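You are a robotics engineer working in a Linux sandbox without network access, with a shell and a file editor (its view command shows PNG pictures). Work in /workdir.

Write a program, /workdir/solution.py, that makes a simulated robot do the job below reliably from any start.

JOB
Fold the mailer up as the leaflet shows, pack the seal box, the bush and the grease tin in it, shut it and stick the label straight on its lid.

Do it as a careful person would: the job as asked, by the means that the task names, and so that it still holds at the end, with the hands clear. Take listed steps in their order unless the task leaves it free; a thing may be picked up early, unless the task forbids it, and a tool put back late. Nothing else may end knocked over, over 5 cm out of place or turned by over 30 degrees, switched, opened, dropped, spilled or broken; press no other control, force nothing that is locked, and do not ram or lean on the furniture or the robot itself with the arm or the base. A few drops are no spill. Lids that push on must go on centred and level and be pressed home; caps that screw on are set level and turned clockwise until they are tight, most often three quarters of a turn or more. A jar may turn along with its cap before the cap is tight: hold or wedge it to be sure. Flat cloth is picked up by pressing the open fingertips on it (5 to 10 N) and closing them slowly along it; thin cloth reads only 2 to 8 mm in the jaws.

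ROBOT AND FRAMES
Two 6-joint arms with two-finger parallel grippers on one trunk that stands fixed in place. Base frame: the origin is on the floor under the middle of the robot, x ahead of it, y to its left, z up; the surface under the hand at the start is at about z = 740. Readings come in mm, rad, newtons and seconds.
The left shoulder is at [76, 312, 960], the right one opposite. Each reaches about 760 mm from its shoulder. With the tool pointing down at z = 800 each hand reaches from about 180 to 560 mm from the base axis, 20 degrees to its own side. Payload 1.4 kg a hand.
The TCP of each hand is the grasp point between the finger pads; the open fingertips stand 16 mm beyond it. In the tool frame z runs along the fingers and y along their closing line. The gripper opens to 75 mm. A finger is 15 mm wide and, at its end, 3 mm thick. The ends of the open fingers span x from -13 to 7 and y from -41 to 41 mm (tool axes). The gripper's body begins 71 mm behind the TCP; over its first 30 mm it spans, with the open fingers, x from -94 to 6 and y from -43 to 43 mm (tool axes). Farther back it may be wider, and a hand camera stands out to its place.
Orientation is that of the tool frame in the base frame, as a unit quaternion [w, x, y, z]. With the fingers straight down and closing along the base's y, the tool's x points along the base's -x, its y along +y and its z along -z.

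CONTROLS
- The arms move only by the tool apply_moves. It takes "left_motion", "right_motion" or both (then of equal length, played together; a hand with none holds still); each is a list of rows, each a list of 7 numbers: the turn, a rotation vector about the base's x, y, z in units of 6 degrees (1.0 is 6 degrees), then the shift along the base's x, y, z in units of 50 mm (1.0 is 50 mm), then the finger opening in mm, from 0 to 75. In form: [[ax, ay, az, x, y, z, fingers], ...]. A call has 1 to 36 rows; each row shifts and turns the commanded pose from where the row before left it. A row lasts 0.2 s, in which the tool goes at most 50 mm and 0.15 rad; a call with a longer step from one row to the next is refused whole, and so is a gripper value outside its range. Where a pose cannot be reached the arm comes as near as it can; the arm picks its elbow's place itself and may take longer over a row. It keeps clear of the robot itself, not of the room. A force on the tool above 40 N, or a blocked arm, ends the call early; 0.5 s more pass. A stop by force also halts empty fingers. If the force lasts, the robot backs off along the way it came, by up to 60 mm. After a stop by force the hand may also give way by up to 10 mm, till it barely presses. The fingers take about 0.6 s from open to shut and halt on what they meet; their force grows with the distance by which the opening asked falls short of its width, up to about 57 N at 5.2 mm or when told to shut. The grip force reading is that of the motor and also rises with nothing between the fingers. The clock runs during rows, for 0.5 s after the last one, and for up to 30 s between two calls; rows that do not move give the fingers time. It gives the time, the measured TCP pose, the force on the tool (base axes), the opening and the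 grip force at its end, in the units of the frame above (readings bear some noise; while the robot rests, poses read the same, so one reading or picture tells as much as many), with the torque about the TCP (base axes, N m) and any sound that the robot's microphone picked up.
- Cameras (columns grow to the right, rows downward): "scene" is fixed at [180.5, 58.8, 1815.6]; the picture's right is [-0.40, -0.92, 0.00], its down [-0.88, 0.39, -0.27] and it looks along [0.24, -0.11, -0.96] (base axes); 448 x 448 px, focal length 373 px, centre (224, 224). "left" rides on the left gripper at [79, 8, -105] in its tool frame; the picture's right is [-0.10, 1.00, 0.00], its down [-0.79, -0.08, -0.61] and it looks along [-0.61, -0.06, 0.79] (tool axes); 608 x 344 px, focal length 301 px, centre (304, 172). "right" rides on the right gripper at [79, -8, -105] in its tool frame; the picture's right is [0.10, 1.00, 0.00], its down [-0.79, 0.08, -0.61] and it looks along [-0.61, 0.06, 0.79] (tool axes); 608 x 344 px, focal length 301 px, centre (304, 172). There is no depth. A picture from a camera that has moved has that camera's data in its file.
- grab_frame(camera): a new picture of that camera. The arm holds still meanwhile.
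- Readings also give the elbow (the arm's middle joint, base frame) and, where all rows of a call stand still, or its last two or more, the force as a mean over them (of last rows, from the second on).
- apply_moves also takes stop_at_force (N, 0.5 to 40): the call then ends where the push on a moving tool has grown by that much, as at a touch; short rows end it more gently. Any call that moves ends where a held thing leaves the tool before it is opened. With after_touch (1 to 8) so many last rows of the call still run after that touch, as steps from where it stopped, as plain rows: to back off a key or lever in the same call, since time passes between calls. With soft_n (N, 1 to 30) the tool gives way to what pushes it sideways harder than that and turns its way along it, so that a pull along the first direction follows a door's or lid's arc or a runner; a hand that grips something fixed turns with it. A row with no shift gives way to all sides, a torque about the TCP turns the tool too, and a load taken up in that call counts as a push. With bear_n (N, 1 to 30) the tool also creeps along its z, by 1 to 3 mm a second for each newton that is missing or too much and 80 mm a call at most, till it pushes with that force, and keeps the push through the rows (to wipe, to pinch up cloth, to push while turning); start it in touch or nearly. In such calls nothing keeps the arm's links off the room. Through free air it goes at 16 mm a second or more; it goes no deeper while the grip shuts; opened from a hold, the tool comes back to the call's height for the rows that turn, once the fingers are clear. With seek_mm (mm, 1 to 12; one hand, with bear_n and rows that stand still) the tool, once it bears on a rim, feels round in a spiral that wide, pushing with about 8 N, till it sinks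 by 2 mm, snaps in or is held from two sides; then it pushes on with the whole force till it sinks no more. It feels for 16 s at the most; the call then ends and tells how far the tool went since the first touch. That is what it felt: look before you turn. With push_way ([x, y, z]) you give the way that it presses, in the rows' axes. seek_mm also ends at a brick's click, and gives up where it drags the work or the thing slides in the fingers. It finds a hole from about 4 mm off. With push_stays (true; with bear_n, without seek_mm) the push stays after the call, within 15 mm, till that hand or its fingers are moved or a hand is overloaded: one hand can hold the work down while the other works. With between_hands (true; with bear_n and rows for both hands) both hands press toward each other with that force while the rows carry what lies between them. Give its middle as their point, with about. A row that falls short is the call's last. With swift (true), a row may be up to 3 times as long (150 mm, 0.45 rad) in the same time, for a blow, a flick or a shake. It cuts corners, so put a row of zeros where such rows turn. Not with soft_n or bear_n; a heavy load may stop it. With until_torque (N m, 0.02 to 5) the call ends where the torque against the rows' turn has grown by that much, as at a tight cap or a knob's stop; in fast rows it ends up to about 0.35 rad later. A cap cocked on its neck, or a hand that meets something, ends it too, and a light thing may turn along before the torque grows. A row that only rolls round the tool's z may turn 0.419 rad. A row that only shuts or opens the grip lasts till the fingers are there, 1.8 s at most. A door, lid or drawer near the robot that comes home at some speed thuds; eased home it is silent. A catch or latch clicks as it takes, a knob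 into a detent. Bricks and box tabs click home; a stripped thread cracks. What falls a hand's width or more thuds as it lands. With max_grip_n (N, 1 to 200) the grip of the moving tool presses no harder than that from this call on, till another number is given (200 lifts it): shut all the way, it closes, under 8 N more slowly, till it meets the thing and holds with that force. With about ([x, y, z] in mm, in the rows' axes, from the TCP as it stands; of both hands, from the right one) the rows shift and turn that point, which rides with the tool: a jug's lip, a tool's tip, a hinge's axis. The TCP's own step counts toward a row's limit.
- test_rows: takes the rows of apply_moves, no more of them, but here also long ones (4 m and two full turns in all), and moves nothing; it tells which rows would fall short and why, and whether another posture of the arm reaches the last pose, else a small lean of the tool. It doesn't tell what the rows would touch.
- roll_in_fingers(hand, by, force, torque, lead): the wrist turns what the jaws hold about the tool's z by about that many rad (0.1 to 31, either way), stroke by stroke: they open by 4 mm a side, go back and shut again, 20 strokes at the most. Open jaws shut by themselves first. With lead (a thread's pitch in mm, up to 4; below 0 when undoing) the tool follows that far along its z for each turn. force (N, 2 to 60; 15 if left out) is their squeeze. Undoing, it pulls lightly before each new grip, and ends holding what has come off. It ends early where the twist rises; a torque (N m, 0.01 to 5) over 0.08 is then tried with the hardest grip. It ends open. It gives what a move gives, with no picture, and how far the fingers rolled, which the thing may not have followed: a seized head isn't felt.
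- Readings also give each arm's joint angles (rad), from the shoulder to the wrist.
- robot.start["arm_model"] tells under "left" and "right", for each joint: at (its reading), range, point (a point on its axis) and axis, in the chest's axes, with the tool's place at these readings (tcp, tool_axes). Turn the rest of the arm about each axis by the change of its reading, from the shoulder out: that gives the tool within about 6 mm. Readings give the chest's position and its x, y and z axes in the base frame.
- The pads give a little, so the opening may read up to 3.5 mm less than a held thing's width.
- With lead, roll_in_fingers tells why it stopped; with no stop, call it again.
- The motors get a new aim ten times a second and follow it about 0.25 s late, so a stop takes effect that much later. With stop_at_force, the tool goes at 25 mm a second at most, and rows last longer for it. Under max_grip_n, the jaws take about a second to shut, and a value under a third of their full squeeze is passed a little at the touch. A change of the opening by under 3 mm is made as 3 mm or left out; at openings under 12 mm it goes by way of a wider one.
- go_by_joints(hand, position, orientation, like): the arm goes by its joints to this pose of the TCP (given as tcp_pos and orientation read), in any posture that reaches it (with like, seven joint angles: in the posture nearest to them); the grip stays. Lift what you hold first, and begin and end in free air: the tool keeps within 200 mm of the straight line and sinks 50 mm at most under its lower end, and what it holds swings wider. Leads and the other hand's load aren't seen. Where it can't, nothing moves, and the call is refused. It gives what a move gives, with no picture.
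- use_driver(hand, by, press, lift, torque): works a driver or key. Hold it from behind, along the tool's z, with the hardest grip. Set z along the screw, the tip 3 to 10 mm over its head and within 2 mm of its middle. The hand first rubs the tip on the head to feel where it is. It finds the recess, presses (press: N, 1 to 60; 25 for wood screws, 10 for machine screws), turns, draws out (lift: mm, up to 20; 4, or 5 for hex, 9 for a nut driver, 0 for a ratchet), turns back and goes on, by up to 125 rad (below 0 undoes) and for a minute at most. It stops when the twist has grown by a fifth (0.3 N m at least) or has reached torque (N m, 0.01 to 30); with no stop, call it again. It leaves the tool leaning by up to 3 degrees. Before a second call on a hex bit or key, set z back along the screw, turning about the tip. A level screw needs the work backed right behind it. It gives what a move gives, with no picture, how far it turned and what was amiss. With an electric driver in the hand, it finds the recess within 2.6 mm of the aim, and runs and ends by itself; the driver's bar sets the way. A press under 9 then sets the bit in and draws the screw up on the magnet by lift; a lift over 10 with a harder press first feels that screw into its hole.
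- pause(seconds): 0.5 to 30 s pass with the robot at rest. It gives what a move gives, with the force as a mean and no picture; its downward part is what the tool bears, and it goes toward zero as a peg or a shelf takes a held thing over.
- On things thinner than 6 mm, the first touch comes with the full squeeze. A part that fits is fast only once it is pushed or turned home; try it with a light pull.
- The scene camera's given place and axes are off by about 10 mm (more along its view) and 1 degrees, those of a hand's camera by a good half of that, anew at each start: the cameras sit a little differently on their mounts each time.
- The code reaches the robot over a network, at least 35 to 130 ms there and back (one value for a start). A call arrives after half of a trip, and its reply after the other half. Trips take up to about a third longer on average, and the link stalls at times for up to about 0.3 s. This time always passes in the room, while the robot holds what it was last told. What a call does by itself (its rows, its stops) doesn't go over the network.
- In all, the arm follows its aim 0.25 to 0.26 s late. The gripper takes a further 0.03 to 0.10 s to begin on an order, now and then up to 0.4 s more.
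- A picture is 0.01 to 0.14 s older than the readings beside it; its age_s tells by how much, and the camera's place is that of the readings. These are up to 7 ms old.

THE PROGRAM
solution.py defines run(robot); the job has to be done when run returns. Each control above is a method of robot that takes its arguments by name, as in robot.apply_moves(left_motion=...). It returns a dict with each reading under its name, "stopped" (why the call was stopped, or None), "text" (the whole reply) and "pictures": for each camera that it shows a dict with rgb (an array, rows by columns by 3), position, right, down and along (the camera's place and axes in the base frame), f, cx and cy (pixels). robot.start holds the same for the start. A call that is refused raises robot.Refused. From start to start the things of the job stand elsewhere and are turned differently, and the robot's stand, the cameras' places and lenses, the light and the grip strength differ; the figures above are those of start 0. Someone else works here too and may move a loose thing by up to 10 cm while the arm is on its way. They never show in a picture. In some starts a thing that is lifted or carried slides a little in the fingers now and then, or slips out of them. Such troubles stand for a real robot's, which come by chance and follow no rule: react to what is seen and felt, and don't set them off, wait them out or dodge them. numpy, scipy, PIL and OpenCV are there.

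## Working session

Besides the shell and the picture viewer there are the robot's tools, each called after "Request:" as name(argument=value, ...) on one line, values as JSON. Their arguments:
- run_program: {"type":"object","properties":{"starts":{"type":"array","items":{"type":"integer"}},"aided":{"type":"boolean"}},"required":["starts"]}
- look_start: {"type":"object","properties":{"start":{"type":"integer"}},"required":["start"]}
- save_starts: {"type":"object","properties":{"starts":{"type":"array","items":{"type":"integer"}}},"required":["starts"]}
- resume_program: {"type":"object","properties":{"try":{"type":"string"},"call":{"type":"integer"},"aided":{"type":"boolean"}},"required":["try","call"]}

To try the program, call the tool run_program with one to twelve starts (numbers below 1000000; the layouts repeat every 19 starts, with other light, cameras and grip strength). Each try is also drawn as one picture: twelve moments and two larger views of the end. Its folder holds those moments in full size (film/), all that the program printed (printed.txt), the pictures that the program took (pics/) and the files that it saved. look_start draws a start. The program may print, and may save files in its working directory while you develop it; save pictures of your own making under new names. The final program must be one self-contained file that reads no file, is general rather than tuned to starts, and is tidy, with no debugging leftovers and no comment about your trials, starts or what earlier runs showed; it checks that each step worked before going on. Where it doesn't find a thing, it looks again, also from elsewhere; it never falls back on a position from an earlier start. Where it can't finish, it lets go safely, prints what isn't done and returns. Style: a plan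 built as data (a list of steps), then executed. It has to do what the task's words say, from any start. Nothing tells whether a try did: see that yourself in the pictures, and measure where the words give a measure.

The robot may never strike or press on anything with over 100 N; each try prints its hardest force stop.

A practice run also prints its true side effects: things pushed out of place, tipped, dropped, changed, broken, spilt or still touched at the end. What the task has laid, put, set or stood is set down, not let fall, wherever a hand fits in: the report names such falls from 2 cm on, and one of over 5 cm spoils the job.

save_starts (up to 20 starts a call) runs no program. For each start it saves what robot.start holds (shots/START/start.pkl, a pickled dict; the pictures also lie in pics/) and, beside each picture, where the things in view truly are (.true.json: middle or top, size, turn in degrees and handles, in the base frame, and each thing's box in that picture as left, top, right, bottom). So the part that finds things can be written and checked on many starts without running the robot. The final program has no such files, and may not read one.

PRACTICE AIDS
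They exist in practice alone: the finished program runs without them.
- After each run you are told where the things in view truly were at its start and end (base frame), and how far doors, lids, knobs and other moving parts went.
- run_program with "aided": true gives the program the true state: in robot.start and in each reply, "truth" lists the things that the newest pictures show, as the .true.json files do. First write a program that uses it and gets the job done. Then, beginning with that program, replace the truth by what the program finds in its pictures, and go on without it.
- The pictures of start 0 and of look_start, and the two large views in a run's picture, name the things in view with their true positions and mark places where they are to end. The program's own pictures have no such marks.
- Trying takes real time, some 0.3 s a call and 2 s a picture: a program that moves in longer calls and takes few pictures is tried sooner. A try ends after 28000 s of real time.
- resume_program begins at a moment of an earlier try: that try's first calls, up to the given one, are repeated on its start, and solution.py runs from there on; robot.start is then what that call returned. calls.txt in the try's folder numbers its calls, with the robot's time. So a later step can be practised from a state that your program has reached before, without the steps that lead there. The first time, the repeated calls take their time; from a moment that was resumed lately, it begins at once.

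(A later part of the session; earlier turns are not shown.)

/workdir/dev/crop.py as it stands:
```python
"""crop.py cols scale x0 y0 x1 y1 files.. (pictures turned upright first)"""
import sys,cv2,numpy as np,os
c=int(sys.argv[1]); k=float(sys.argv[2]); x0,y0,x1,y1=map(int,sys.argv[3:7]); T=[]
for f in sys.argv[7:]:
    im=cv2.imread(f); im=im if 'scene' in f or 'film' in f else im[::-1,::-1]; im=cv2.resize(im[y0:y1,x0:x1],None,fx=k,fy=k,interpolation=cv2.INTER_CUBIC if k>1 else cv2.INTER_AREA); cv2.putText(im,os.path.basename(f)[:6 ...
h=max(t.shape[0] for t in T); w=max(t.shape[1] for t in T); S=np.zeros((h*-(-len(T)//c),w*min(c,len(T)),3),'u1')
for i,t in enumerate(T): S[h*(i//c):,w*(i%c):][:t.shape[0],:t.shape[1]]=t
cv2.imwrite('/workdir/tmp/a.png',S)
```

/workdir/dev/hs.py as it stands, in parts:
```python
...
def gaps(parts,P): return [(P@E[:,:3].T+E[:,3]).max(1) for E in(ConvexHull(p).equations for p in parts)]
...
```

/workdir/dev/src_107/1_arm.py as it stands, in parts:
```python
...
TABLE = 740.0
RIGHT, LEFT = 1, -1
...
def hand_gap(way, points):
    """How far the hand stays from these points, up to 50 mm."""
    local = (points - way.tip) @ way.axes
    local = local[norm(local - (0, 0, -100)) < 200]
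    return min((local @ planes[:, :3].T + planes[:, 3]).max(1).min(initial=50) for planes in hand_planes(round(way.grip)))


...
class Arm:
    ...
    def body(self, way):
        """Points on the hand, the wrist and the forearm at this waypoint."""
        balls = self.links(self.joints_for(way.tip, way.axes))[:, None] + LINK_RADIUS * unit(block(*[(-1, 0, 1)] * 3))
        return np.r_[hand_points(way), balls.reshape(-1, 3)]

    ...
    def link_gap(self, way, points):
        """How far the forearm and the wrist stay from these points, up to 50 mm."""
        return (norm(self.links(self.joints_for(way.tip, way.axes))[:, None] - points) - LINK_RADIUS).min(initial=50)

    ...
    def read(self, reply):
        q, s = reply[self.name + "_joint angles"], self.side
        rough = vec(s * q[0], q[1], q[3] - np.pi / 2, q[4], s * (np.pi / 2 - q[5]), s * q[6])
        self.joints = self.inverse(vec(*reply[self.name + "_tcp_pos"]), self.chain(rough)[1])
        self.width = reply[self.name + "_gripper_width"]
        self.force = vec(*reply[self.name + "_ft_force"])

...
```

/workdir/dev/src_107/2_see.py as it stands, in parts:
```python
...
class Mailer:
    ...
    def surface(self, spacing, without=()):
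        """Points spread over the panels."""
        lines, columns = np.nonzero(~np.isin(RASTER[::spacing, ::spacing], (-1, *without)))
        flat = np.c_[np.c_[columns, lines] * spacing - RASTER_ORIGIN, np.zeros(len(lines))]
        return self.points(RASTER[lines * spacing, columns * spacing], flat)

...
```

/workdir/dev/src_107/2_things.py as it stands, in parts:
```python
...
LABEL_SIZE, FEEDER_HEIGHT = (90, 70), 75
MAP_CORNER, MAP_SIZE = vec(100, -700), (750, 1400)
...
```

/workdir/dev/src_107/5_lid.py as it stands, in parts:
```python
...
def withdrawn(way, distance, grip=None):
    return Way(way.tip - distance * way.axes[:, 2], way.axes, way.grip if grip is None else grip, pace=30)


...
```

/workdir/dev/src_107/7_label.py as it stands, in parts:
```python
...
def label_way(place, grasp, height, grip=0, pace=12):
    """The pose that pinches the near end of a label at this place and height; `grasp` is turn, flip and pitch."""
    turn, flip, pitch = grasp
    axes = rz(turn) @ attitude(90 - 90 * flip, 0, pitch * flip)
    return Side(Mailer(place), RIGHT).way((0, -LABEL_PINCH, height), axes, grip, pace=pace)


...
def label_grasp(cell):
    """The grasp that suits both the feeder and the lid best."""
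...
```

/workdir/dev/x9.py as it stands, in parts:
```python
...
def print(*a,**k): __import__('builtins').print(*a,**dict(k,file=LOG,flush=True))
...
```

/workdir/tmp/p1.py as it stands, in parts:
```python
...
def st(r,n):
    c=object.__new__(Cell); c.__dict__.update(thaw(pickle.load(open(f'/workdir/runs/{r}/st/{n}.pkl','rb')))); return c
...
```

```bash
cd /workdir; cat dev/src/1_arm.py; cat tmp/p1.py
```

```text
"""Fold a roll-end mailer, pack three parts in it, shut it and label it.

Lengths are in mm, forces in N and angles in degrees, but for the arms' joints (rad).
The mailer's own frame has its origin under the middle of its floor, u to the right,
v toward the lid and z up. Moves are written for its right side and mirrored for the left.
"""
import re
from collections import defaultdict, namedtuple
from contextlib import contextmanager, suppress
from copy import copy, deepcopy
from functools import cached_property, lru_cache, partial, reduce
from itertools import product

import cv2
import numpy as np
from scipy.ndimage import distance_transform_edt, map_coordinates
from scipy.optimize import least_squares
from scipy.sparse.csgraph import shortest_path
from scipy.spatial import ConvexHull
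from scipy.spatial.transform import Rotation

TABLE = 740.0
RIGHT, LEFT = 1, -1
NAME = {RIGHT: "right", LEFT: "left"}


class Trouble(Exception):
    """A step did not go as it should."""


# ---------------------------------------------------------------- geometry

def vec(*values):
    return np.array(values, float)


UP = vec(0, 0, 1)


def sind(angle):
    return np.sin(np.radians(angle))


def cosd(angle):
    return np.cos(np.radians(angle))


def rx(angle):
    c, s = cosd(angle), sind(angle)
    return np.array([[1, 0, 0], [0, c, -s], [0, s, c]])


def ry(angle):
    c, s = cosd(angle), sind(angle)
    return np.array([[c, 0, s], [0, 1, 0], [-s, 0, c]])


def rz(angle):
    c, s = cosd(angle), sind(angle)
    return np.array([[c, -s, 0], [s, c, 0], [0, 0, 1]])


def rotation(vector):
    return Rotation.from_rotvec(vector, degrees=True).as_matrix()


def turn_of(matrix):
    return Rotation.from_matrix(matrix).as_rotvec(degrees=True)


def norm(vectors):
    return np.linalg.norm(vectors, axis=-1)


def unit(vectors):
    return vectors / (norm(vectors)[..., None] + 1e-9)


def wrap(angle, period=360):
    return (angle + period / 2) % period - period / 2


def attitude(head, lean=0, tilt=0):
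    """Tool axes, fingers down, with the camera's side facing the heading `head`.

    `lean` moves the wrist toward that heading, `tilt` to the right of it, where the tool's +y is.
    """
    return rz(head) @ ry(lean) @ rx(tilt) @ np.diag([1.0, -1, -1])


# ---------------------------------------------------------------- arms

# A waypoint: the point between the fingertips, the tool's axes, the opening,
# the wrench that the tool is to exert there, and the mm per row on the way to it.
Way = namedtuple("Way", "tip axes grip load pace", defaults=(np.zeros(6), 40))

TIP = vec(0, 0, 16)
FLANGE = vec(166.3, 0, -44)
TOOL_ON_FLANGE = np.array([[0, 0, 1.0], [0, 1, 0], [-1, 0, 0]])
JOINT_RANGE = np.array([[-2.58, 2.58], [-1.535, 2.059], [-1.30, 1.483],
                        [-1.535, 1.535], [-1.535, 1.535], [-2.059, 2.059]])
JOINT_STIFFNESS = vec(80, 60, 60, 12, 12, 10)
JOINT_LAG = np.radians([0.1, 0.3, 0.17, 0.3, 0.3, 0.2])
LINK_WEIGHTS = vec(1.5, 1, 0.45, 0.4, 0.7) * 9.81e-3
# Errors of an arm: joint offsets, sag per N m, and the camera's shift and turn on its mount.
ERROR_MEAN = np.r_[np.zeros(6), 0, 0.05, 0.17, 0.8, 0.5, 0, np.zeros(6)]
ERROR_SPREAD = np.r_[1.5, 1.5, 2, 3, 2, 2, 0.01, 0.08, 0.12, 0.3, 0.3, 0.01, 6, 5, 6, 0.6, 0.6, 0.6]
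# Cross-sections of a finger from its end to its root: z, least x, thickness.
FINGER = [(16, -7, 3), (-12, -31, 9), (-57, -93, 21)]


def block(xs, ys, zs):
    return np.array(list(product(xs, ys, zs)), float)


TRUNK = block((0, 155), (-400, 400), (797, 848))
# The boxes round the trunk's shelf and the arms' columns that the robot keeps its hands out of.
TRUNK_ZONES = vec([(0, -440, 787), (164, 440, 858)], [(0, 235, 850), (128, 365, 1020)], [(0, -365, 850), (128, -235, 1020)])
LINK_RADIUS, LINK_OFF_TRUNK = 36, 52


def hand_parts(grip):
    """Corners of the hand's convex parts in tool axes, from the point between the fingertips."""
    sections = [block((x, 7), (grip / 2, grip / 2 + thick), (z,)) for z, x, thick in FINGER]
    finger = [np.r_[a, b] for a, b in zip(sections, sections[1:])]
    parts = finger + [part * (1, -1, 1) for part in finger]
    half = max(43, grip / 2 + 22)
    parts += [block((-94, 7), (-half, half), (-57, -100)), block((-77, -11), (-33, 33), (-100, -200)),
              block((70, 104), (-21, 21), (-102, -136))]
    return [part - TIP for part in parts]


def filled(corners, steps):
    """Points on the lines between any two corners."""
    first, second = corners[np.array(np.triu_indices(len(corners), 1))]
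    return np.concatenate([corners] + [first + (second - first) * k / steps for k in range(1, steps)])


@lru_cache
def hand_cloud(grip):
    return np.unique(np.concatenate([filled(part, 4) for part in hand_parts(grip)]), axis=0)


def hand_points(way):
    return hand_cloud(round(way.grip)) @ way.axes.T + way.tip


@lru_cache
def hand_planes(grip):
    return [np.unique(ConvexHull(part).equations.round(4), axis=0) for part in hand_parts(grip)]


def hand_gap(way, points):
    """How far the hand stays from these points, up to 50 mm."""
    local = (points - way.tip) @ way.axes
    local = local[norm(local - (0, 0, -100)) < 200]
    return min((local @ planes[:, :3].T + planes[:, 3]).max(1).min(initial=50) for planes in hand_planes(round(way.grip)))


def trunk_gap(points):
    return np.maximum(TRUNK_ZONES[:, 0] - points[:, None], points[:, None] - TRUNK_ZONES[:, 1]).max(-1).min()


def joint_margin(joints):
    """How far the joints are from their limits; a stretched elbow counts as nearer, as it gains little reach."""
    margins = np.minimum(joints - JOINT_RANGE[:, 0], JOINT_RANGE[:, 1] - joints)
    return np.minimum(margins.min(-1), 0.7 * (joints[..., 2] - JOINT_RANGE[2, 0]) ** 2)


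class Arm:
    """One arm: its kinematics, its calibrated errors and what it was last told."""

    def __init__(self, side, start):
        self.side, self.name = side, NAME[side]
        self.shoulder = vec(60, -300 * side, 960)
        self.errors, self.most_force = ERROR_MEAN.copy(), 30
        self.read(start)
        self.restart()
        picture = start["pictures"][self.name]
        tcp, axes = self.sent
        self.camera_place = axes.T @ (picture["position"] - tcp)
        self.camera_axes = rotation(turn_of(axes.T @ np.c_[picture["right"], picture["down"], picture["along"]]))

    def chain(self, joints):
        """The TCP, the tool's axes, and a point and the direction of each joint's axis."""
        offsets = [(0, 0, 0), (20, 0, 0), (0, 0, 264), (245, 0, 60), (74, 0, 0), (0, 0, 0)]
        point, axes, points, directions = self.shoulder, np.eye(3), [], []
        for offset, axis, angle in zip(offsets, (2, 1, 1, 1, 2, 0), np.degrees(joints)):
            point = point + axes @ offset
            points.append(point)
            directions.append(axes[:, axis])
            axes = axes @ (rx, ry, rz)[axis](angle)
        return point + axes @ FLANGE, axes @ TOOL_ON_FLANGE, np.array(points), np.array(directions)

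    def inverse(self, tcp, axes):
        """The joints for a pose of the TCP, or for an array of poses."""
        flange = axes @ TOOL_ON_FLANGE.T
        x, y, z = np.moveaxis(tcp - flange @ FLANGE - self.shoulder, -1, 0)
        swing, flange = np.arctan2(y, x), np.moveaxis(flange, (-2, -1), (0, 1))
        ahead = np.cos(swing) * flange[0] + np.sin(swing) * flange[1]
        aside = np.cos(swing) * flange[1] - np.sin(swing) * flange[0]
        pitch = np.arctan2(-flange[2, 0], ahead[0])
        out, up = np.hypot(x, y) - 20 - 74 * np.cos(pitch), z + 74 * np.sin(pitch)
        forearm = np.hypot(245, 60)
        bend = np.arccos(np.clip((out ** 2 + up ** 2 - 264 ** 2 - forearm ** 2) / (2 * 264 * forearm), -1, 1))
        shoulder = np.arctan2(out, up) - np.arctan2(forearm * np.sin(bend), 264 + forearm * np.cos(bend))
        elbow = bend - np.arctan2(245, 60)
        return np.stack([swing, shoulder, elbow, pitch - shoulder - elbow,
                         np.arcsin(np.clip(aside[0], -1, 1)), np.arctan2(-aside[2], aside[1])], -1)

    def gravity(self, joints):
        _, axes, points, directions = self.chain(joints)
        centres = np.r_[(points[1:4] + points[2:5]) / 2, points[4] + np.outer((20, 75), axes[:, 2])]
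        arms = np.array([LINK_WEIGHTS[j - 1:] @ (centres[j - 1:] - points[j]) for j in range(1, 6)])
        return np.r_[0, arms[:, 0] * directions[1:, 1] - arms[:, 1] * directions[1:, 0]]

    def deflection(self, torques, errors):
        return np.radians(errors[:6] + errors[6:12] * torques)

    def joints_for(self, tip, axes):
        """The joint readings at which the fingertips truly have this pose."""
        true = joints = self.inverse(tip - axes @ TIP, axes)
        for _ in range(2):
            joints = true - self.deflection(self.gravity(joints), self.errors)
        return joints

    def pose(self, joints=None):
        """Where the fingertips truly are at these joint readings (default: the present ones)."""
        joints = self.joints if joints is None else joints
        tcp, axes = self.chain(joints + self.deflection(self.gravity(joints), self.errors))[:2]
        return tcp + axes @ TIP, axes

    def links(self, joints):
        """The middles of balls that fill the forearm and the wrist with its motor."""
        _, _, points, directions = self.chain(joints)
        return np.r_[np.linspace(points[2], points[3], 7)[2:], np.linspace(points[3], points[4], 3)[1:],
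                     points[4] + np.outer((30, 60), directions[4])]

    def body(self, way):
        """Points on the hand, the wrist and the forearm at this waypoint."""
        balls = self.links(self.joints_for(way.tip, way.axes))[:, None] + LINK_RADIUS * unit(block(*[(-1, 0, 1)] * 3))
        return np.r_[hand_points(way), balls.reshape(-1, 3)]

    def room(self, way):
        """How freely this pose is reached: the lesser of the gap to the trunk and 100 times the joints' margin."""
        joints = self.joints_for(way.tip, way.axes)
        return min(100 * joint_margin(joints), 100 * joint_margin(joints + self.wind_up(joints, way.load)),
                   trunk_gap(hand_points(way)) + 6, trunk_gap(hand_points(self.told(way))),
                   trunk_gap(self.links(joints)) - LINK_OFF_TRUNK)

    def link_gap(self, way, points):
        """How far the forearm and the wrist stay from these points, up to 50 mm."""
        return (norm(self.links(self.joints_for(way.tip, way.axes))[:, None] - points) - LINK_RADIUS).min(initial=50)

    def told(self, way):
        """The pose that the robot is told for this waypoint, and which it keeps clear of its trunk as if wide open."""
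        joints = self.joints_for(way.tip, way.axes)
        tcp, axes = self.chain(joints + self.wind_up(joints, way.load))[:2]
        return Way(tcp + axes @ TIP, axes, 75)

    def camera(self, joints, torques, errors):
        tcp, axes = self.chain(joints + self.deflection(torques, errors))[:2]
        place, camera_axes = self.mount(errors)
        return tcp + axes @ place, axes @ camera_axes

    def mount(self, errors):
        return self.camera_place + errors[12:15], self.camera_axes @ rotation(errors[15:18])

    def read(self, reply):
        q, s = reply[self.name + "_joint angles"], self.side
        rough = vec(s * q[0], q[1], q[3] - np.pi / 2, q[4], s * (np.pi / 2 - q[5]), s * q[6])
        self.joints = self.inverse(vec(*reply[self.name + "_tcp_pos"]), self.chain(rough)[1])
        self.width = reply[self.name + "_gripper_width"]
        self.force = vec(*reply[self.name + "_ft_force"])

    def restart(self):
        """Takes the measured pose as the commanded one, as the robot does after a stop."""
        self.aim, self.lag, self.load = self.joints, np.zeros(6), np.zeros(6)
        self.sent = self.chain(self.joints)[:2]
        self.goal = Way(*self.pose(), self.goal.grip if hasattr(self, "goal") else min(self.width, 75))

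    def trim(self):
        """In free air: makes the next row correct most of what the arm fell short by."""
        miss = self.aim - self.joints
        share = 1.0 if np.abs(miss).max() > 0.02 else 0.6
        self.sent = self.chain(self.aim + self.lag - share * miss)[:2]

    def sample(self, ways, by_joints=False):
        """The path through these waypoints as (joints, opening, wrench), one for each row."""
        samples, last, joints = [], self.goal, self.aim
        for way in ways:
            turn = turn_of(way.axes @ last.axes.T)
            end = self.joints_for(way.tip, way.axes)
            if by_joints:
                between = [self.chain(joints + (end - joints) * k)[:2] for k in np.linspace(0, 1, 9)]
                length = 8 * max(norm(b[0] - a[0]) for a, b in zip(between, between[1:]))
                angle = 8 * max(norm(turn_of(b[1] @ a[1].T)) for a, b in zip(between, between[1:]))
            else:
                length, angle = norm(way.tip - last.tip), norm(turn)
            count = int(np.ceil(max(1, length / way.pace, angle / min(6.5, way.pace / 3),
                                    norm((way.load - last.load)[:3]) / 3)))
            for k in np.arange(1, count + 1) / count:
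                step = joints + (end - joints) * k if by_joints else self.joints_for(
                    last.tip + (way.tip - last.tip) * k, rotation(turn * k) @ last.axes)
                samples.append((step, last.grip + (way.grip - last.grip) * k,
                                last.load + (way.load - last.load) * k))
            last, joints = way, end
        return samples

    def levers(self, joints):
        """The joints' torques for each unit of a wrench at the fingertips."""
        tcp, axes, points, directions = self.chain(joints)
        return np.c_[np.cross(directions, (tcp + axes @ TIP - points) / 1000), directions]

    def wind_up(self, joints, load):
        """How far the soft joints must be told to go on for the tool to exert this wrench."""
        return self.levers(joints) @ load / JOINT_STIFFNESS

    def shortfall(self):
        return self.goal.tip - self.pose()[0]

    def lacking_force(self):
        """The further force that would bring the fingertips to their goal."""
        levers = self.levers(self.joints)[:, :3]
        return np.linalg.solve(1000 * levers.T / JOINT_STIFFNESS @ levers + np.eye(3), self.shortfall())

    def row(self, joints, grip, load):
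        self.lag = np.clip(self.lag + 2 * (joints - self.aim), -JOINT_LAG, JOINT_LAG)
        self.aim, self.load = joints, load * min(1, self.most_force / (norm(load[:3]) + 1e-9))
        tcp, axes = self.chain(joints + self.lag + self.wind_up(joints, self.load))[:2]
        turn, shift = turn_of(axes @ self.sent[1].T), tcp - self.sent[0]
        share = min(1, 8.5 / (norm(turn) + 1e-9), 49.5 / (norm(shift) + 1e-9))
        self.sent = self.sent[0] + shift * share, rotation(turn * share) @ self.sent[1]
        return [float(x) for x in (*(turn * share / 6), *(shift * share / 50), np.clip(grip, 0, 75))]


import sys; sys.argv=['x']
exec(open('/workdir/solution.py').read())
from builtins import print
np.set_printoptions(suppress=True,precision=2,linewidth=200)
def st(r,n):
    c=object.__new__(Cell); c.__dict__.update(thaw(pickle.load(open(f'/workdir/runs/{r}/st/{n}.pkl','rb')))); return c
def tg(p): return np.maximum(TRUNK_ZONES[:, 0] - p[:,None], p[:,None] - TRUNK_ZONES[:, 1]).clip(0)
def rep(tag,arm,w):
    q=arm.joints_for(w.tip,w.axes); q=q+arm.wind_up(q,w.load); _,_,P,D=arm.chain(q); L=arm.links(q)
    print(tag,'q',q,'room',round(arm.room(w)),'\n  elbow',P[2].round(),'w1',P[3].round(),'w2',P[4].round(),'D4',D[4],'\n  link gaps',norm(tg(L)).min(1).round(), norm(tg(L)).argmin(1))
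if __name__=='__main__':
  c=st('084_start4',640); g=label_grasp(c); print(g, c.label)
  m,g=flattest(c,label_goal(c.mailer),LID_HEIGHT,*g[:2]); print(m,g)
  a=c.arms[RIGHT]; w=label_way(label_goal(c.mailer),g,65); rep('lay',a,w); w2=withdrawn(raised(w,8),22); rep('clear',a,w2); rep('up',a,raised(w2,45))
  f=c.side(RIGHT); rep('at657',a,w._replace(tip=f.origin+f.turn@vec(22,-42,76)))
  c=st('084_start6',851); g=label_grasp(c); print(g,c.label); a=c.arms[RIGHT]; p=label_way(c.label,g,FEEDER_HEIGHT,26)
  for k in (24,11,0): rep(f'pinch-{k}',a,withdrawn(p,k))
```

```bash
cd /workdir; cat > tmp/p9.py <<'E'
exec(open('/workdir/tmp/p1.py').read().split("if __name__")[0])
import glob,re
for r in sorted(glob.glob('/workdir/runs/10[47]_start*')):
    L=open(r+'/log.txt').read(); m=re.findall(r'== call (\d+) t=\d+ (?:lay the label on the lid|stick the label)',L)
    if not m: continue
    c=st(r.split('/')[-1],m[0]); c.failures=[]; g=label_grasp(c); a=c.arms[RIGHT]; p=label_way(c.label,g,FEEDER_HEIGHT,26); S=c.mailer.surface(5)
    print(r[-11:],c.mailer.place.round(),c.label.round(),g,[(round(a.link_gap(w,S)),round(hand_gap(w,S)),round(a.body(w)[:,2].min()-TABLE)) for w in (withdrawn(p,24),p)])
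E
python3 tmp/p9.py 2>&1 | tail -30
```

```text
104_start23 [453.  54. -77.] [ 612. -318.  -89.] (np.float64(-15.0), 1, 79) [(50, 50, 51), (50, 50, 47)]
104_start28 [424. -13. -79.] [ 541. -262.  -79.] (np.float64(-22.5), 1, 73) [(50, 16, 62), (50, 18, 55)]
104_start30 [420.  47. -69.] [ 403. -453.  -55.] (np.float64(0.0), -1, 79) [(50, 50, 50), (50, 50, 47)]
104_start34 [458.  84. -79.] [ 425. -248. -113.] (np.float64(-15.0), 1, 79) [(50, 45, 51), (50, 32, 47)]
104_start35 [451.  12. -80.] [ 350. -458. -109.] (np.float64(45.0), -1, 58) [(50, 50, 74), (50, 50, 61)]
104_start36 [452.  68. -76.] [ 415. -331.  -62.] (np.float64(45.0), -1, 64) [(50, 50, 71), (50, 50, 61)]
104_start39 [417. -45. -77.] [ 491. -253.  -69.] (np.float64(-30.0), 1, 67) [(50, 15, 70), (50, 10, 60)]
104_start46 [429.  56. -72.] [ 485. -155.  -90.] (np.float64(-22.5), 1, 79) [(50, 4, 51), (50, -9, 47)]
104_start48 [439.  59. -77.] [ 429. -318.  -67.] (np.float64(45.0), -1, 73) [(50, 50, 59), (50, 50, 55)]
104_start52 [462.  55. -78.] [ 323. -449.  -61.] (np.float64(15.0), -1, 64) [(50, 50, 71), (50, 50, 61)]
107_start57 [438.  -5. -79.] [ 492. -385. -112.] (np.float64(-22.5), 1, 79) [(50, 50, 51), (50, 50, 47)]
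107_start59 [439.  73. -78.] [ 468. -245.  -89.] (np.float64(-22.5), 1, 70) [(50, 50, 68), (50, 39, 60)]
107_start62 [424.  42. -77.] [ 615. -432.  -94.] (np.float64(-22.5), 1, 79) [(50, 50, 51), (50, 50, 47)]
107_start63 [438.  72. -75.] [ 356. -360.  -58.] (np.float64(37.5), -1, 61) [(50, 50, 73), (50, 50, 61)]
107_start64 [437.  96. -78.] [ 468. -161.  -76.] (np.float64(-22.5), 1, 67) [(50, 50, 70), (50, 50, 60)]
107_start65 [432.  66. -68.] [ 484. -157.  -90.] (np.float64(-22.5), 1, 79) [(50, 13, 51), (50, 1, 47)]
107_start68 [423.  16. -72.] [ 402. -451.  -56.] (np.float64(0.0), -1, 79) [(50, 50, 50), (50, 50, 47)]
107_start69 [443.  18. -79.] [ 502. -239. -125.] (np.float64(-22.5), 1, 79) [(-13, -6, 51), (-2, 2, 47)]
107_start70 [427.  81. -77.] [ 397. -367. -125.] (np.float64(-15.0), 1, 79) [(50, 50, 51), (50, 50, 47)]
107_start75 [447.  93. -78.] [ 405. -337. -122.] (np.float64(-22.5), 1, 79) [(50, 50, 51), (50, 50, 47)]
107_start77 [434.  56. -77.] [ 490. -255.  -69.] (np.float64(-30.0), 1, 67) [(50, 50, 70), (50, 50, 60)]
```

```bash
cd /workdir; sed -n 60,341p dev/src/4_fold.py
```

```text
    cell.move({side: [raised(entry, 50), entry, spatula(start, 25, 8)]})
    cell.move({side: [spatula(angle, min(56, 28 + 1.5 * (angle - start)), push=min(1.5, (angle - start) / 15))
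                      for angle in np.linspace(start, peak, 12)]})
    cell.move({side: [spatula(angle, 56) for angle in np.linspace(peak, 45, 8)] + [spatula(45, -30, 12)]})
    cell.move({side: [frame.shifted(cell.arms[side].goal, 30, -60, 30)]})
    let_go(cell, -side)


def blend(angle, table):
    """The tool's attitude at this angle, from rows of angle, head, lean and tilt."""
    angles, *columns = zip(*table)
    return attitude(*(np.interp(angle, angles, column) for column in columns))


def behind(point, inward, axes, gap=0):
    """Where the shut fingers' end is when it stands `gap` off the card's outer face at `point`."""
    return point - inward * (gap + CARD / 2 + np.abs(inward @ axes[:, :2]) @ (7, 3))


def sweep(cell, side, pusher, start, end, push, most, step=14):
    """Pushes a flap round, raising or easing the push by what the soft arm is behind or ahead."""
    angle, last, stalls = start, start, 0
    while stalls < 3:
        goal = min(end, max(last, angle + step))
        cell.move({side: [pusher(a, push=push) for a in np.linspace(last, goal, 3)[1:]]})
        way = pusher(goal, push=1)
        lag = (way.tip - cell.arms[side].pose()[0]) @ unit(way.load[:3]) + 0.4 * push
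        angle = goal - lag / ((way.tip - pusher(goal - 1).tip) @ unit(way.load[:3]))
        if goal == end and lag < 2:
            break
        stalls += (goal < last + 2) * (1.5 if push == most else 0.5)
        last, push = goal, np.clip(push + 0.17 * lag, 0.3, most)
    return angle


def dwell(cell, side, seconds):
    cell.move({side: [cell.arms[side].goal]}, still=int(5 * seconds))


def ease_back(pusher, reached, rest, gap):
    """Waypoints that follow a flap back to where it rests, and leave it."""
    return [pusher(angle) for angle in np.linspace(reached - 6, min(rest, reached - 6), 6)] + [pusher(min(rest, reached - 6), gap)]


def crease_back_wall(cell, side, peak=142):
    """Pushes the leaning back wall and lid over forward, so that they stand upright when let go."""
    frame, start = cell.side(side), cell.mailer.folds["back wall"]

    def pusher(angle, gap=0, push=0):
        axes = attitude(-90, np.interp(angle, (45, 85), (14, 0)), -50)
        out, on = radial(angle)
        if angle < 90:
            point = vec(129, 61 + 17 * cosd(angle), 1.5) + 135 * out + 84 * axes[:, 2]
        else:
            point = vec(65, 61, 1.5) + 81 * out - 2 * on
        return frame.way(point - gap * on, axes, 0, force=on * push, pace=14)

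    hold(cell, -side, 178, 0, grip=75)
    entry = pusher(start, 14)
    outside = frame.shifted(entry, 95, -10, 10)
    cell.move({side: [frame.shifted(outside, 25, -110, 80), raised(outside, 20), outside, entry]})
    cell.move({side: [pusher(angle, push=(angle - 40) / 40) for angle in np.linspace(start, 110, 9)]})
    reached = sweep(cell, side, pusher, 110, peak, 2.5, 5)
    dwell(cell, side, 14)
    ways = ease_back(pusher, reached, 70, 14)
    cell.move({side: ways + [frame.shifted(ways[-1], 110, 0, 30)]})
    let_go(cell, -side)


def crease_front_wall(cell, side, peak=128, tilt=27):
    """Scoops up the front wall's raised edge with a pad and pushes the wall over, so that it stands when let go."""
    frame, start = cell.side(side), cell.mailer.folds["front wall"]
    bite = np.clip((58.5 * sind(start) - 4) / cosd(tilt), 3, 12)

    def pusher(angle, gap=0, push=0):
        axes = attitude(0, np.interp(angle, (40, 110), (26, 40)), tilt)
        edge, inward = frame.spot("front wall", 40, -112.5, {"front wall": angle})
        edge, out = edge - inward * CARD / 2, vec(0, -cosd(angle), sind(angle))
        slant, depth = max(0, 90 - tilt - angle), np.interp(angle, (15, 35, 63, 100), (bite, bite - 2, bite + 2, 14))
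        point = edge + depth * rx(tilt) @ -UP + gap * axes[:, 1] if slant else edge - depth * out - gap * inward
        return frame.way(point * (1, 1, 0) + UP * max(point[2], 4), axes, 30, 1,
                         push * (inward - out * 0.6 * np.tan(np.radians(slant))), 12)

    hold(cell, -side, 28, 25, -8, 40, 36, 19)
    cell.move({side: [raised(pusher(start, 12), 70), raised(pusher(start, 12), 18, 20)]}, still=1)
    frame = cell.aim(side)
    cell.move({side: [pusher(start, 12)._replace(pace=6), pusher(start)._replace(pace=6), pusher(start, push=3.5)]})
    reached = sweep(cell, side, pusher, start, peak, 3.5, 7)
    dwell(cell, side, 14)
    ways = ease_back(pusher, reached, 72, 10)
    cell.move({side: ways + [raised(ways[-1], 60)]})
    let_go(cell, -side)


EAR_SWEEPS = {"back": (1, [(0, -78, 5, -50), (50, -105, 12, -50), (100, -118, 28, -50), (125, -120, 30, -40), (170, -108, 30, -22)]),
              "front": (-1, [(50, 30, 40, 30), (85, 15, 46, 8), (170, 15, 46, 0)])}


def crease_ear(cell, side, end, peak=170):
    """Pushes an ear round until it nearly lies against its wall, so that it stays square when let go."""
    frame, (sign, attitudes) = cell.side(side), EAR_SWEEPS[end]
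    ear, wall = end + " ear", end + " wall"
    start = frame.folds[ear]

    def pusher(angle, gap=0, push=0):
        axes = blend(angle, attitudes)
        standing = np.interp(angle, (start, start + 25, 100, 170), (frame.folds[wall], 83, 83, 62))
        point, inward = frame.spot(ear, 123, 77 * sign, {ear: angle, wall: standing})
        return frame.way(behind(point, inward, axes, gap), axes, 0, force=inward * push, pace=14)

    hold(cell, -side, 30, 0, 0, 38, 44, 20)
    entry = pusher(start, 12)
    outside = frame.shifted(entry, 32, 0, 5)
    cell.move({side: [frame.shifted(outside, 25, -15 - 15 * sign, 70), outside, entry]})
    reached = sweep(cell, side, pusher, start, peak, 1.2, 4, 22)
    dwell(cell, side, 3)
    ways = ease_back(pusher, reached, 90, 10)
    cell.move({side: ways + [frame.shifted(ways[-1], 25, -10 - 10 * sign, 60)]})
    let_go(cell, -side)


def wall_grasp(frame, wall, grip=0, tilt=0, back=0, push=0):
    """The pose that holds the front wall at this angle, with the mailer tipped back by `tilt`."""
    hinge, axes = vec(0, 54, 0), rx(90 - wall - tilt) @ attitude(0, 33)
    point = hinge + rx(-tilt) @ (frame.spot("front wall", 40, -88, {"front wall": wall})[0] - hinge)
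    return frame.way(point - back * axes[:, 2], axes, grip, force=-UP * push, pace=40 if back else 12)


def take_front_wall(cell, side):
    frame = cell.side(side)
    wall = frame.folds["front wall"]
    cell.move({side: [wall_grasp(frame, wall, 46, back=60), wall_grasp(frame, wall, 46)]})
    cell.move({side: [wall_grasp(frame, wall)]}, still=5, grip_force=15)


def hold_front_wall(cell, side):
    take_front_wall(cell, side)
    cell.move({side: [wall_grasp(cell.side(side), 87, push=14)]})


def free_front_wall(cell, side):
    """Stops pressing before it lets go, or the wound-up arm would dive."""
    frame = cell.side(side)
    cell.move({side: [wall_grasp(frame, 87)]})
    cell.move({side: [wall_grasp(frame, 87, 46)] * 4 + [wall_grasp(frame, 87, 46, back=70)]}, grip_force=200)


def press_ears(cell, side, force=18):
    """Stands the front and back walls upright: the fingers' sloping edges press on two ears and draw them in.

    Both cameras then watch the walls while the hand rolls toward the one that lags. They must stay a little
    short of square, or the side wall's top comes to rest on them.
    """
    arm, frame, walls = cell.arms[side], cell.side(side), ["front wall", "back wall"]

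    def presser(angles, push=0):
        starts = [frame.folds[wall] for wall in walls]
        first, now = (np.array([frame.spot(wall.replace("wall", "ear"), 126, 100.8 * sign, {wall: angle})[0]
                                for wall, sign, angle in zip(walls, (-1, 1), pair)]) for pair in (starts, angles))
        grip = now[1, 1] - now[0, 1] - max(4, first[1, 1] - first[0, 1] - 75)
        roll = np.degrees(np.arctan2(now[1, 2] - now[0, 2], now[1, 1] - now[0, 1] + 6))
        return frame.way(now.mean(0) + (-13, 0, 5), rx(roll) @ attitude(180, -46), max(grip, 13), force=-UP * push, pace=6)

    above = presser([frame.folds[wall] for wall in walls])
    cell.travel({side: raised(above, 70)})
    cell.move({side: [raised(above, 25, 20)]}, free=True, still=1)
    frame = cell.aim(side, walls)
    start, told = vec(*(frame.folds[wall] for wall in walls)), vec(84.5, 84.5)
    cell.move({side: [raised(presser(start), 8, 6)]}, free=True)
    cell.move({side: [presser(start)] + [presser(angles, force) for angles in np.linspace(start, told, 8)]})
    if arm.shortfall()[2] > 18:
        raise Trouble("the fingers have missed the ears")
    folds = {name: angle for name, angle in cell.mailer.folds.items() if name.endswith(("ear", "lid"))} | dict(zip(walls, told))
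    for _ in range(5):
        folds = {name: angle for name, angle in cell.watch(folds).folds.items() if name in folds}
        seen = vec(*(folds[wall] for wall in walls))
        if 85 < seen.min() and seen.max() < 88.5:
            break
        told += np.clip(87 - seen, -5, 6)
        cell.move({side: [presser(told, force)]}, still=1)


ROLL_ATTITUDES = [(20, -90, 10, -55), (90, -90, 20, -42), (135, -90, 28, -25), (180, -90, 28, -8), (240, -90, 28, 0)]
UNLATCHED = {"outer wall": 52, "wall top": 42, "inner wall": 62}


def side_pusher(frame):
    """The angle of a side wall's far end, and the poses in which a finger leads it up and over the ears."""
    outer = frame.folds["outer wall"]
    start = outer + frame.folds["wall top"] + frame.folds["inner wall"]

    def pusher(angle, gap=0, push=0):
        axes = blend(angle, ROLL_ATTITUDES)
        up = np.interp(angle, (start, max(start + 93 - outer, 125)), (outer, 92))
        folds = {"outer wall": up, "wall top": (angle - up) / 2, "inner wall": (angle - up) / 2}
        point, inward = frame.spot("inner wall", np.interp(angle, (50, 100), (212.4, 195)), -6, folds)
        point = (point - inward * (CARD / 2 + gap) + axes[:, 2] * np.interp(angle, (45, 100), (14, 0))
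                 - axes[:, 1] * np.interp(angle, (45, 135, 200), (5, 3, 0)))
        point[2] = max(point[2] + np.interp(angle, (135, 180), (0, 3)), 3)
        return frame.way(point, axes, np.interp(angle, (110, 175, 200, 235, 270), (0, 70, 70, 33, 10)), 1, inward * push, 14)

    return max(start, 8), pusher


def clear_wing(cell, side):
    """Pushes a lid wing back, out of the way of the side wall."""
    frame = cell.side(side)
    edge = frame.spot("lid wing", 129, 178, {"back wall": 90})[0]
    near, far = (frame.way((118, v, 116), attitude(-90, 25, -50), 0, pace=15) for v in (edge[1] - 32, 72))
    cell.move({side: [frame.shifted(near, 30, -10, 25, pace=40), near, far, far, frame.shifted(near, 60, 0, 15)]})


def raise_side(cell, side, peak=125):
    """Half raises a side wall: one hand tips the mailer back so that a finger of the other gets under it."""
    frame, holder = cell.side(side), cell.side(-side)
    start, pusher = side_pusher(frame)
    entry, wall = pusher(start), frame.folds["front wall"]
    outside = frame.shifted(entry, 32, 0, 0)
    cell.clicked = False
    take_front_wall(cell, -side)
    if cell.mailer.walled:
        cell.move({-side: [wall_grasp(holder, wall, push=8)]})
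        clear_wing(cell, side)
    cell.move({side: [raised(outside, 70), raised(outside, 15)]})
    cell.move({-side: [wall_grasp(holder, wall, tilt=tilt) for tilt in (8, 16)]})
    cell.move({side: [frame.pushing(way, 0, 0, -1.5) for way in (outside, entry)]})
    cell.move({-side: [wall_grasp(holder, wall, tilt=8), raised(wall_grasp(holder, wall), -5, 8), wall_grasp(holder, 87, push=14)]})
    reached = sweep(cell, side, pusher, start, peak, 1, 4, 20)
    dwell(cell, side, 3)
    ways = ease_back(pusher, reached, 55, 15)
    cell.move({side: ways + [raised(ways[-1], 50)]})
    free_front_wall(cell, -side)


def astride(frame, height, grip, push=0, pace=8):
    return frame.way((87 - max(0, grip / 2 - 5), -6, height), attitude(-90, 28), grip, force=-UP * push, pace=pace)


def roll_side(cell, side):
    """Rolls a side wall, half raised or sprung back from an earlier try, over the ears, and latches it."""
    frame, first = cell.side(side), -side not in cell.mailer.walled
    start, pusher = side_pusher(frame)
    (press_ears if first else hold_front_wall)(cell, -side)
    if first and side not in cell.mailer.walled:
        clear_wing(cell, side)
    if side in cell.mailer.walled:
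        over = frame.shifted(astride(frame, 40, 44), 12, 0, 0, pace=12)
        cell.move({side: [raised(over, 60), over]})
    elif frame.folds["wall top"] + frame.folds["inner wall"] > 85:
        ways = [frame.way((91, -6, height), attitude(-90, 28, tilt), grip, -1, (-2.5, 0, -push), 9)
                for height, tilt, grip, push in ((44, -32, 66, 0), (38, 0, 45, 2), (27, 0, 30, 2))]
        cell.move({side: [frame.shifted(ways[0], 48, 0, 50), frame.shifted(ways[0], 48, 0, 0), *ways]})
    else:
        cell.move({side: [raised(pusher(start, 14), 40), pusher(start, 14)]})
        sweep(cell, side, pusher, start, 215, 1, 4, 20)
        cell.move({side: [pusher(225, push=2), pusher(238, push=1.5)]})
    cell.mailer = cell.mailer.changed(folds={f"{NAME[side]} {name}": angle for name, angle in UNLATCHED.items()})
    latch_side(cell, side, frame)
    (let_go if first else free_front_wall)(cell, -side)
    let_go(cell, side, height=75)


def latch_side(cell, side, frame):
    """Squeezes the inner wall's tabs across the floor, then strokes them down into their slots till they click.

    The strokes leave the wall some play, for a firm grip sets the tabs on the slots' far rims.
    """
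    arm, way, grip = cell.arms[side], partial(astride, frame), 9.3
    cell.move({side: [way(14, 28, 5), way(14, 28)]})
    cell.move({side: [way(14, 0)]}, still=5, grip_force=45)
    if 32 < arm.width < 64:
        raise Trouble("the inner wall has not gone over the ears")
    for _ in range(8):
        if cell.clicked:
            break
        cell.move({side: [way(14, 18)] * 3 + [way(34, 18)]}, grip_force=200)
        cell.move({side: [way(34, grip)] * 5 + [way(16, grip, 8, 4)] * 2 + [way(14, grip)]})
        grip += np.clip(9.45 - arm.width, -0.4, 0.4)
    if cell.clicked:
        cell.mailer = cell.mailer.changed(folds=rolled_in(side))
    wide = frame.way((98, -6, 30), attitude(-90, 28), 75, pace=5)
    cell.move({side: [way(14, 22) if cell.clicked else wide]}, still=2, grip_force=200)
```

```bash
cd /workdir; V='detour|raised in|aside' W=170 dev/lg.py 107 64:455:680 59:105:215 70:520:600 75:425:490 62:650:690
```

```text
#### 64 
464 at [389 117 -83] err [0 0 -1] sh 0.93
464 slide [397 118 -84] [414 80 -108]
481 at [387 116 -84] err [0 0 0] sh 0.95
482 go (1,) [-4]
505 at [386 117 -84] err [0 -1 0] sh 0.93 fw=/75 rlw=0/2 row=/1 rwt=0/0 riw=0/-1
=505 t=947 raise right outer wall FAILED
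505 slide [394 117 -84] [414 80 -108]
522 at [386 116 -85] err [0 0 0] sh 0.93
522 slide [394 116 -85] [414 80 -108]
539 at [386 116 -85] err [0 -1 -1] sh 0.93
539 slide [394 115 -86] [414 80 -108]
556 at [386 115 -86] err [1 -1 -1] sh 0.93
556 slide [394 114 -86] [414 80 -108]
573 at [386 113 -87] err [1 -1 -1] sh 0.93
573 slide [395 113 -87] [414 80 -108]
590 at [381 111 -87] err [1 -1 -1] sh 0.94
591 go (1,) [-4]
!! 596 [stopped in row 7 (right hand): force on tool passed its limit at 42 N
raise right outer wall: stopped in row 7 (right hand): force on tool passed its limit at 42 N
608 at [381 112 -88] err [1 -1 0] sh 0.93 fw=/74 rlw=0/2 row=/1 rwt=0/0 riw=0/-1
=608 t=1112 raise right outer wall FAILED
608 slide [390 111 -88] [414 80 -108]
625 at [387 102 -93] err [0 0 -1] sh 0.95
625 slide [395 102 -94] [414 80 -108]
642 at [404 87 -103] err [0 0 0] sh 0.97
642 slide [412 87 -103] [414 80 -108]
659 at [410 83 -106] err [0 -1 0] sh 0.94
660 go (1,) [3]
#### 59 
113 at [406 183 -72] err [-1 -2 0] sh 0.99 bw=12/11
114 go (-1,) [34, -4]
127 at [405 183 -72] err [0 -1 0] sh 0.99 bw=/40 rlw=0/0 llw=11/11
=127 t=234 lift back wall ok
128 go (-1,) [19, -4]
145 at [364 153 -56] err [0 0 0] sh 0.98 bw=/44
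=145 t=285 crease back wall FAILED
145 slide [379 148 -57] [390 170 -66]
162 at [374 171 -63] err [0 0 0] sh 0.98
163 go (-1,) [27, -4]
180 at [338 135 -48] err [0 0 0] sh 0.98 bw=/44
=180 t=357 crease back wall FAILED
180 slide [354 131 -48] [378 185 -72]
190 tight l look home 0 10 1
197 at [360 182 -67] err [-1 -1 0] sh 0.97
198 go (-1,) [21, -4]
215 at [352 177 -64] err [1 0 0] sh 0.99 bw=/79
=215 t=431 crease back wall ok
215 slide [369 173 -65] [414 155 -90]
#### 70 
527 at [453 92 -86] err [0 -1 0] sh 0.89 fw=/87 bw=/88 rfe=90/90 rbe=90/90 rlw=-1/0 row=90/90 rwt=82/82 riw=97/98
=527 t=945 roll right inner wall in ok
528 go (-1,) [34]
553 at [453 87 -85] err [1 -1 0] sh 0.89 fw=/90 llw=-2/-1 low=/1 lwt=/0 liw=0/1
=553 t=996 raise left outer wall FAILED
553 slide [450 102 -83] [462 80 -90]
567 at [463 68 -92] err [0 -1 1] sh 0.87
568 go (-1,) [31]
599 at [460 65 -91] err [1 -1 0] sh 0.89 fw=/89 llw=-2/-1 low=50/50 lwt=6/8 liw=1/1
=599 t=1079 raise left outer wall ok
600 go (-1,) [63]
#### 75 
430 go (-1,) [23]
455 at [428 143 -82] err [1 0 -1] sh 0.93 fw=/90 llw=-2/-1 low=/1 lwt=1/0 liw=1/2
=455 t=872 raise left outer wall FAILED
466 slide [427 142 -83] [462 80 -90]
480 at [461 87 -90] err [0 -1 0] sh 0.92 fw=90/90 bw=88/88
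481 go (-1,) [26]
#### 62 
!! 658 [stopped in row 2 (left hand): held thing left tool
673 watch l=-24.4/-3.6 tf=81.8/117.0 w 73 51 [-22 -8 -1]
685 watch l=30.8/35.8 tf=91.3/99.0 w 73 51 [-44 -26 0]
```

```bash
cd /workdir; G='go \(|slide|^=' W=100 dev/lg.py 107 64:50:470 | awk '{printf "%s | ", $0} END {print ""}'; ls runs/107_start64/v | grep -E '^(47|48)[0-9]_' | tr '\n' ' '; cat > tmp/p10.py <<'E'
import sys; A=sys.argv[1:]
exec(open('/workdir/tmp/p1.py').read().split("if __name__")[0])
c=st(A[0],A[1]); T=c.table
im=np.stack([T.gaps[:,:,k]*2 for k in (0,16,30)],-1).astype('u1'); im=cv2.resize(im,None,fx=4,fy=4,interpolation=cv2.INTER_NEAREST)
for p in c.mailer.surface(5): q=((p[:2]-MAP_CORNER)/5*4).astype(int); im[q[0],q[1]]=(255,0,0)
for p in c.parts.values(): q=((p[:2]-MAP_CORNER)/5*4).astype(int); cv2.circle(im,(int(q[1]),int(q[0])),18,(0,255,0),2)
cv2.imwrite('/workdir/tmp/b.png',im[::-1,::-1])
E
python3 tmp/p10.py 107_start64 505; python3 dev/crop.py 2 1 0 0 608 448 runs/107_start64/v/481_scene.png runs/107_start64/v/476_right.png runs/107_start64/v/479_right.png runs/107_start64/v/480_left.png
```

```text
#### 64  | 50 go (1,) [29, 16] | =63 t=120 bend back wall up ok | 63 slide [332 72 -81] [330 80 -90] | 64 detour l 1 slide 0.8 | 81 go (-1,) [20, -4] | =94 t=184 lift back wall ok | 94 slide [332 79 -87] [318 80 -90] | 112 go (-1,) [26, -4] | =129 t=262 crease back wall ok | 129 slide [325 80 -89] [390 95 -96] | 147 go (-1,) [1, 6] | =160 t=323 bend front wall up FAILED | 160 slide [362 89 -90] [390 80 -96] | 161 detour l 1 slide 2.4 | 178 go (-1,) [6, 26] | =191 t=382 bend front wall up ok | 192 go (-1,) [6, 26] | =205 t=414 bend front wall further ok | 205 slide [381 84 -94] [414 80 -102] | 223 go (-1,) [11, 24] | =250 t=494 crease front wall ok | 261 slide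 [408 79 -99] [330 200 -78] | 278 slide [366 172 -88] [330 200 -78] | 296 go (1,) [16] | =316 t=616 fold right back ear in ok | 317 go (1,) [11] | =337 t=656 fold right front ear in ok | 337 slide [339 194 -80] [414 140 -78] | 338 detour l 1 slide 1.3 | 355 go (-1,) [16] | =375 t=726 fold left back ear in ok | 375 slide [401 153 -78] [426 125 -72] | 393 go (-1,) [10] | =413 t=793 fold left front ear in ok | 413 slide [422 131 -73] [414 95 -108] | 430 slide [414 120 -82] [414 95 -108] | 447 slide [403 119 -84] [414 80 -108] | 448 detour l 1 slide 0.4 | 464 slide [397 118 -84] [414 80 -108] | 465 detour l 1 slide 1.3 | 
476_right.png 477_left.png 479_right.png 480_left.png 481_scene.png 
```

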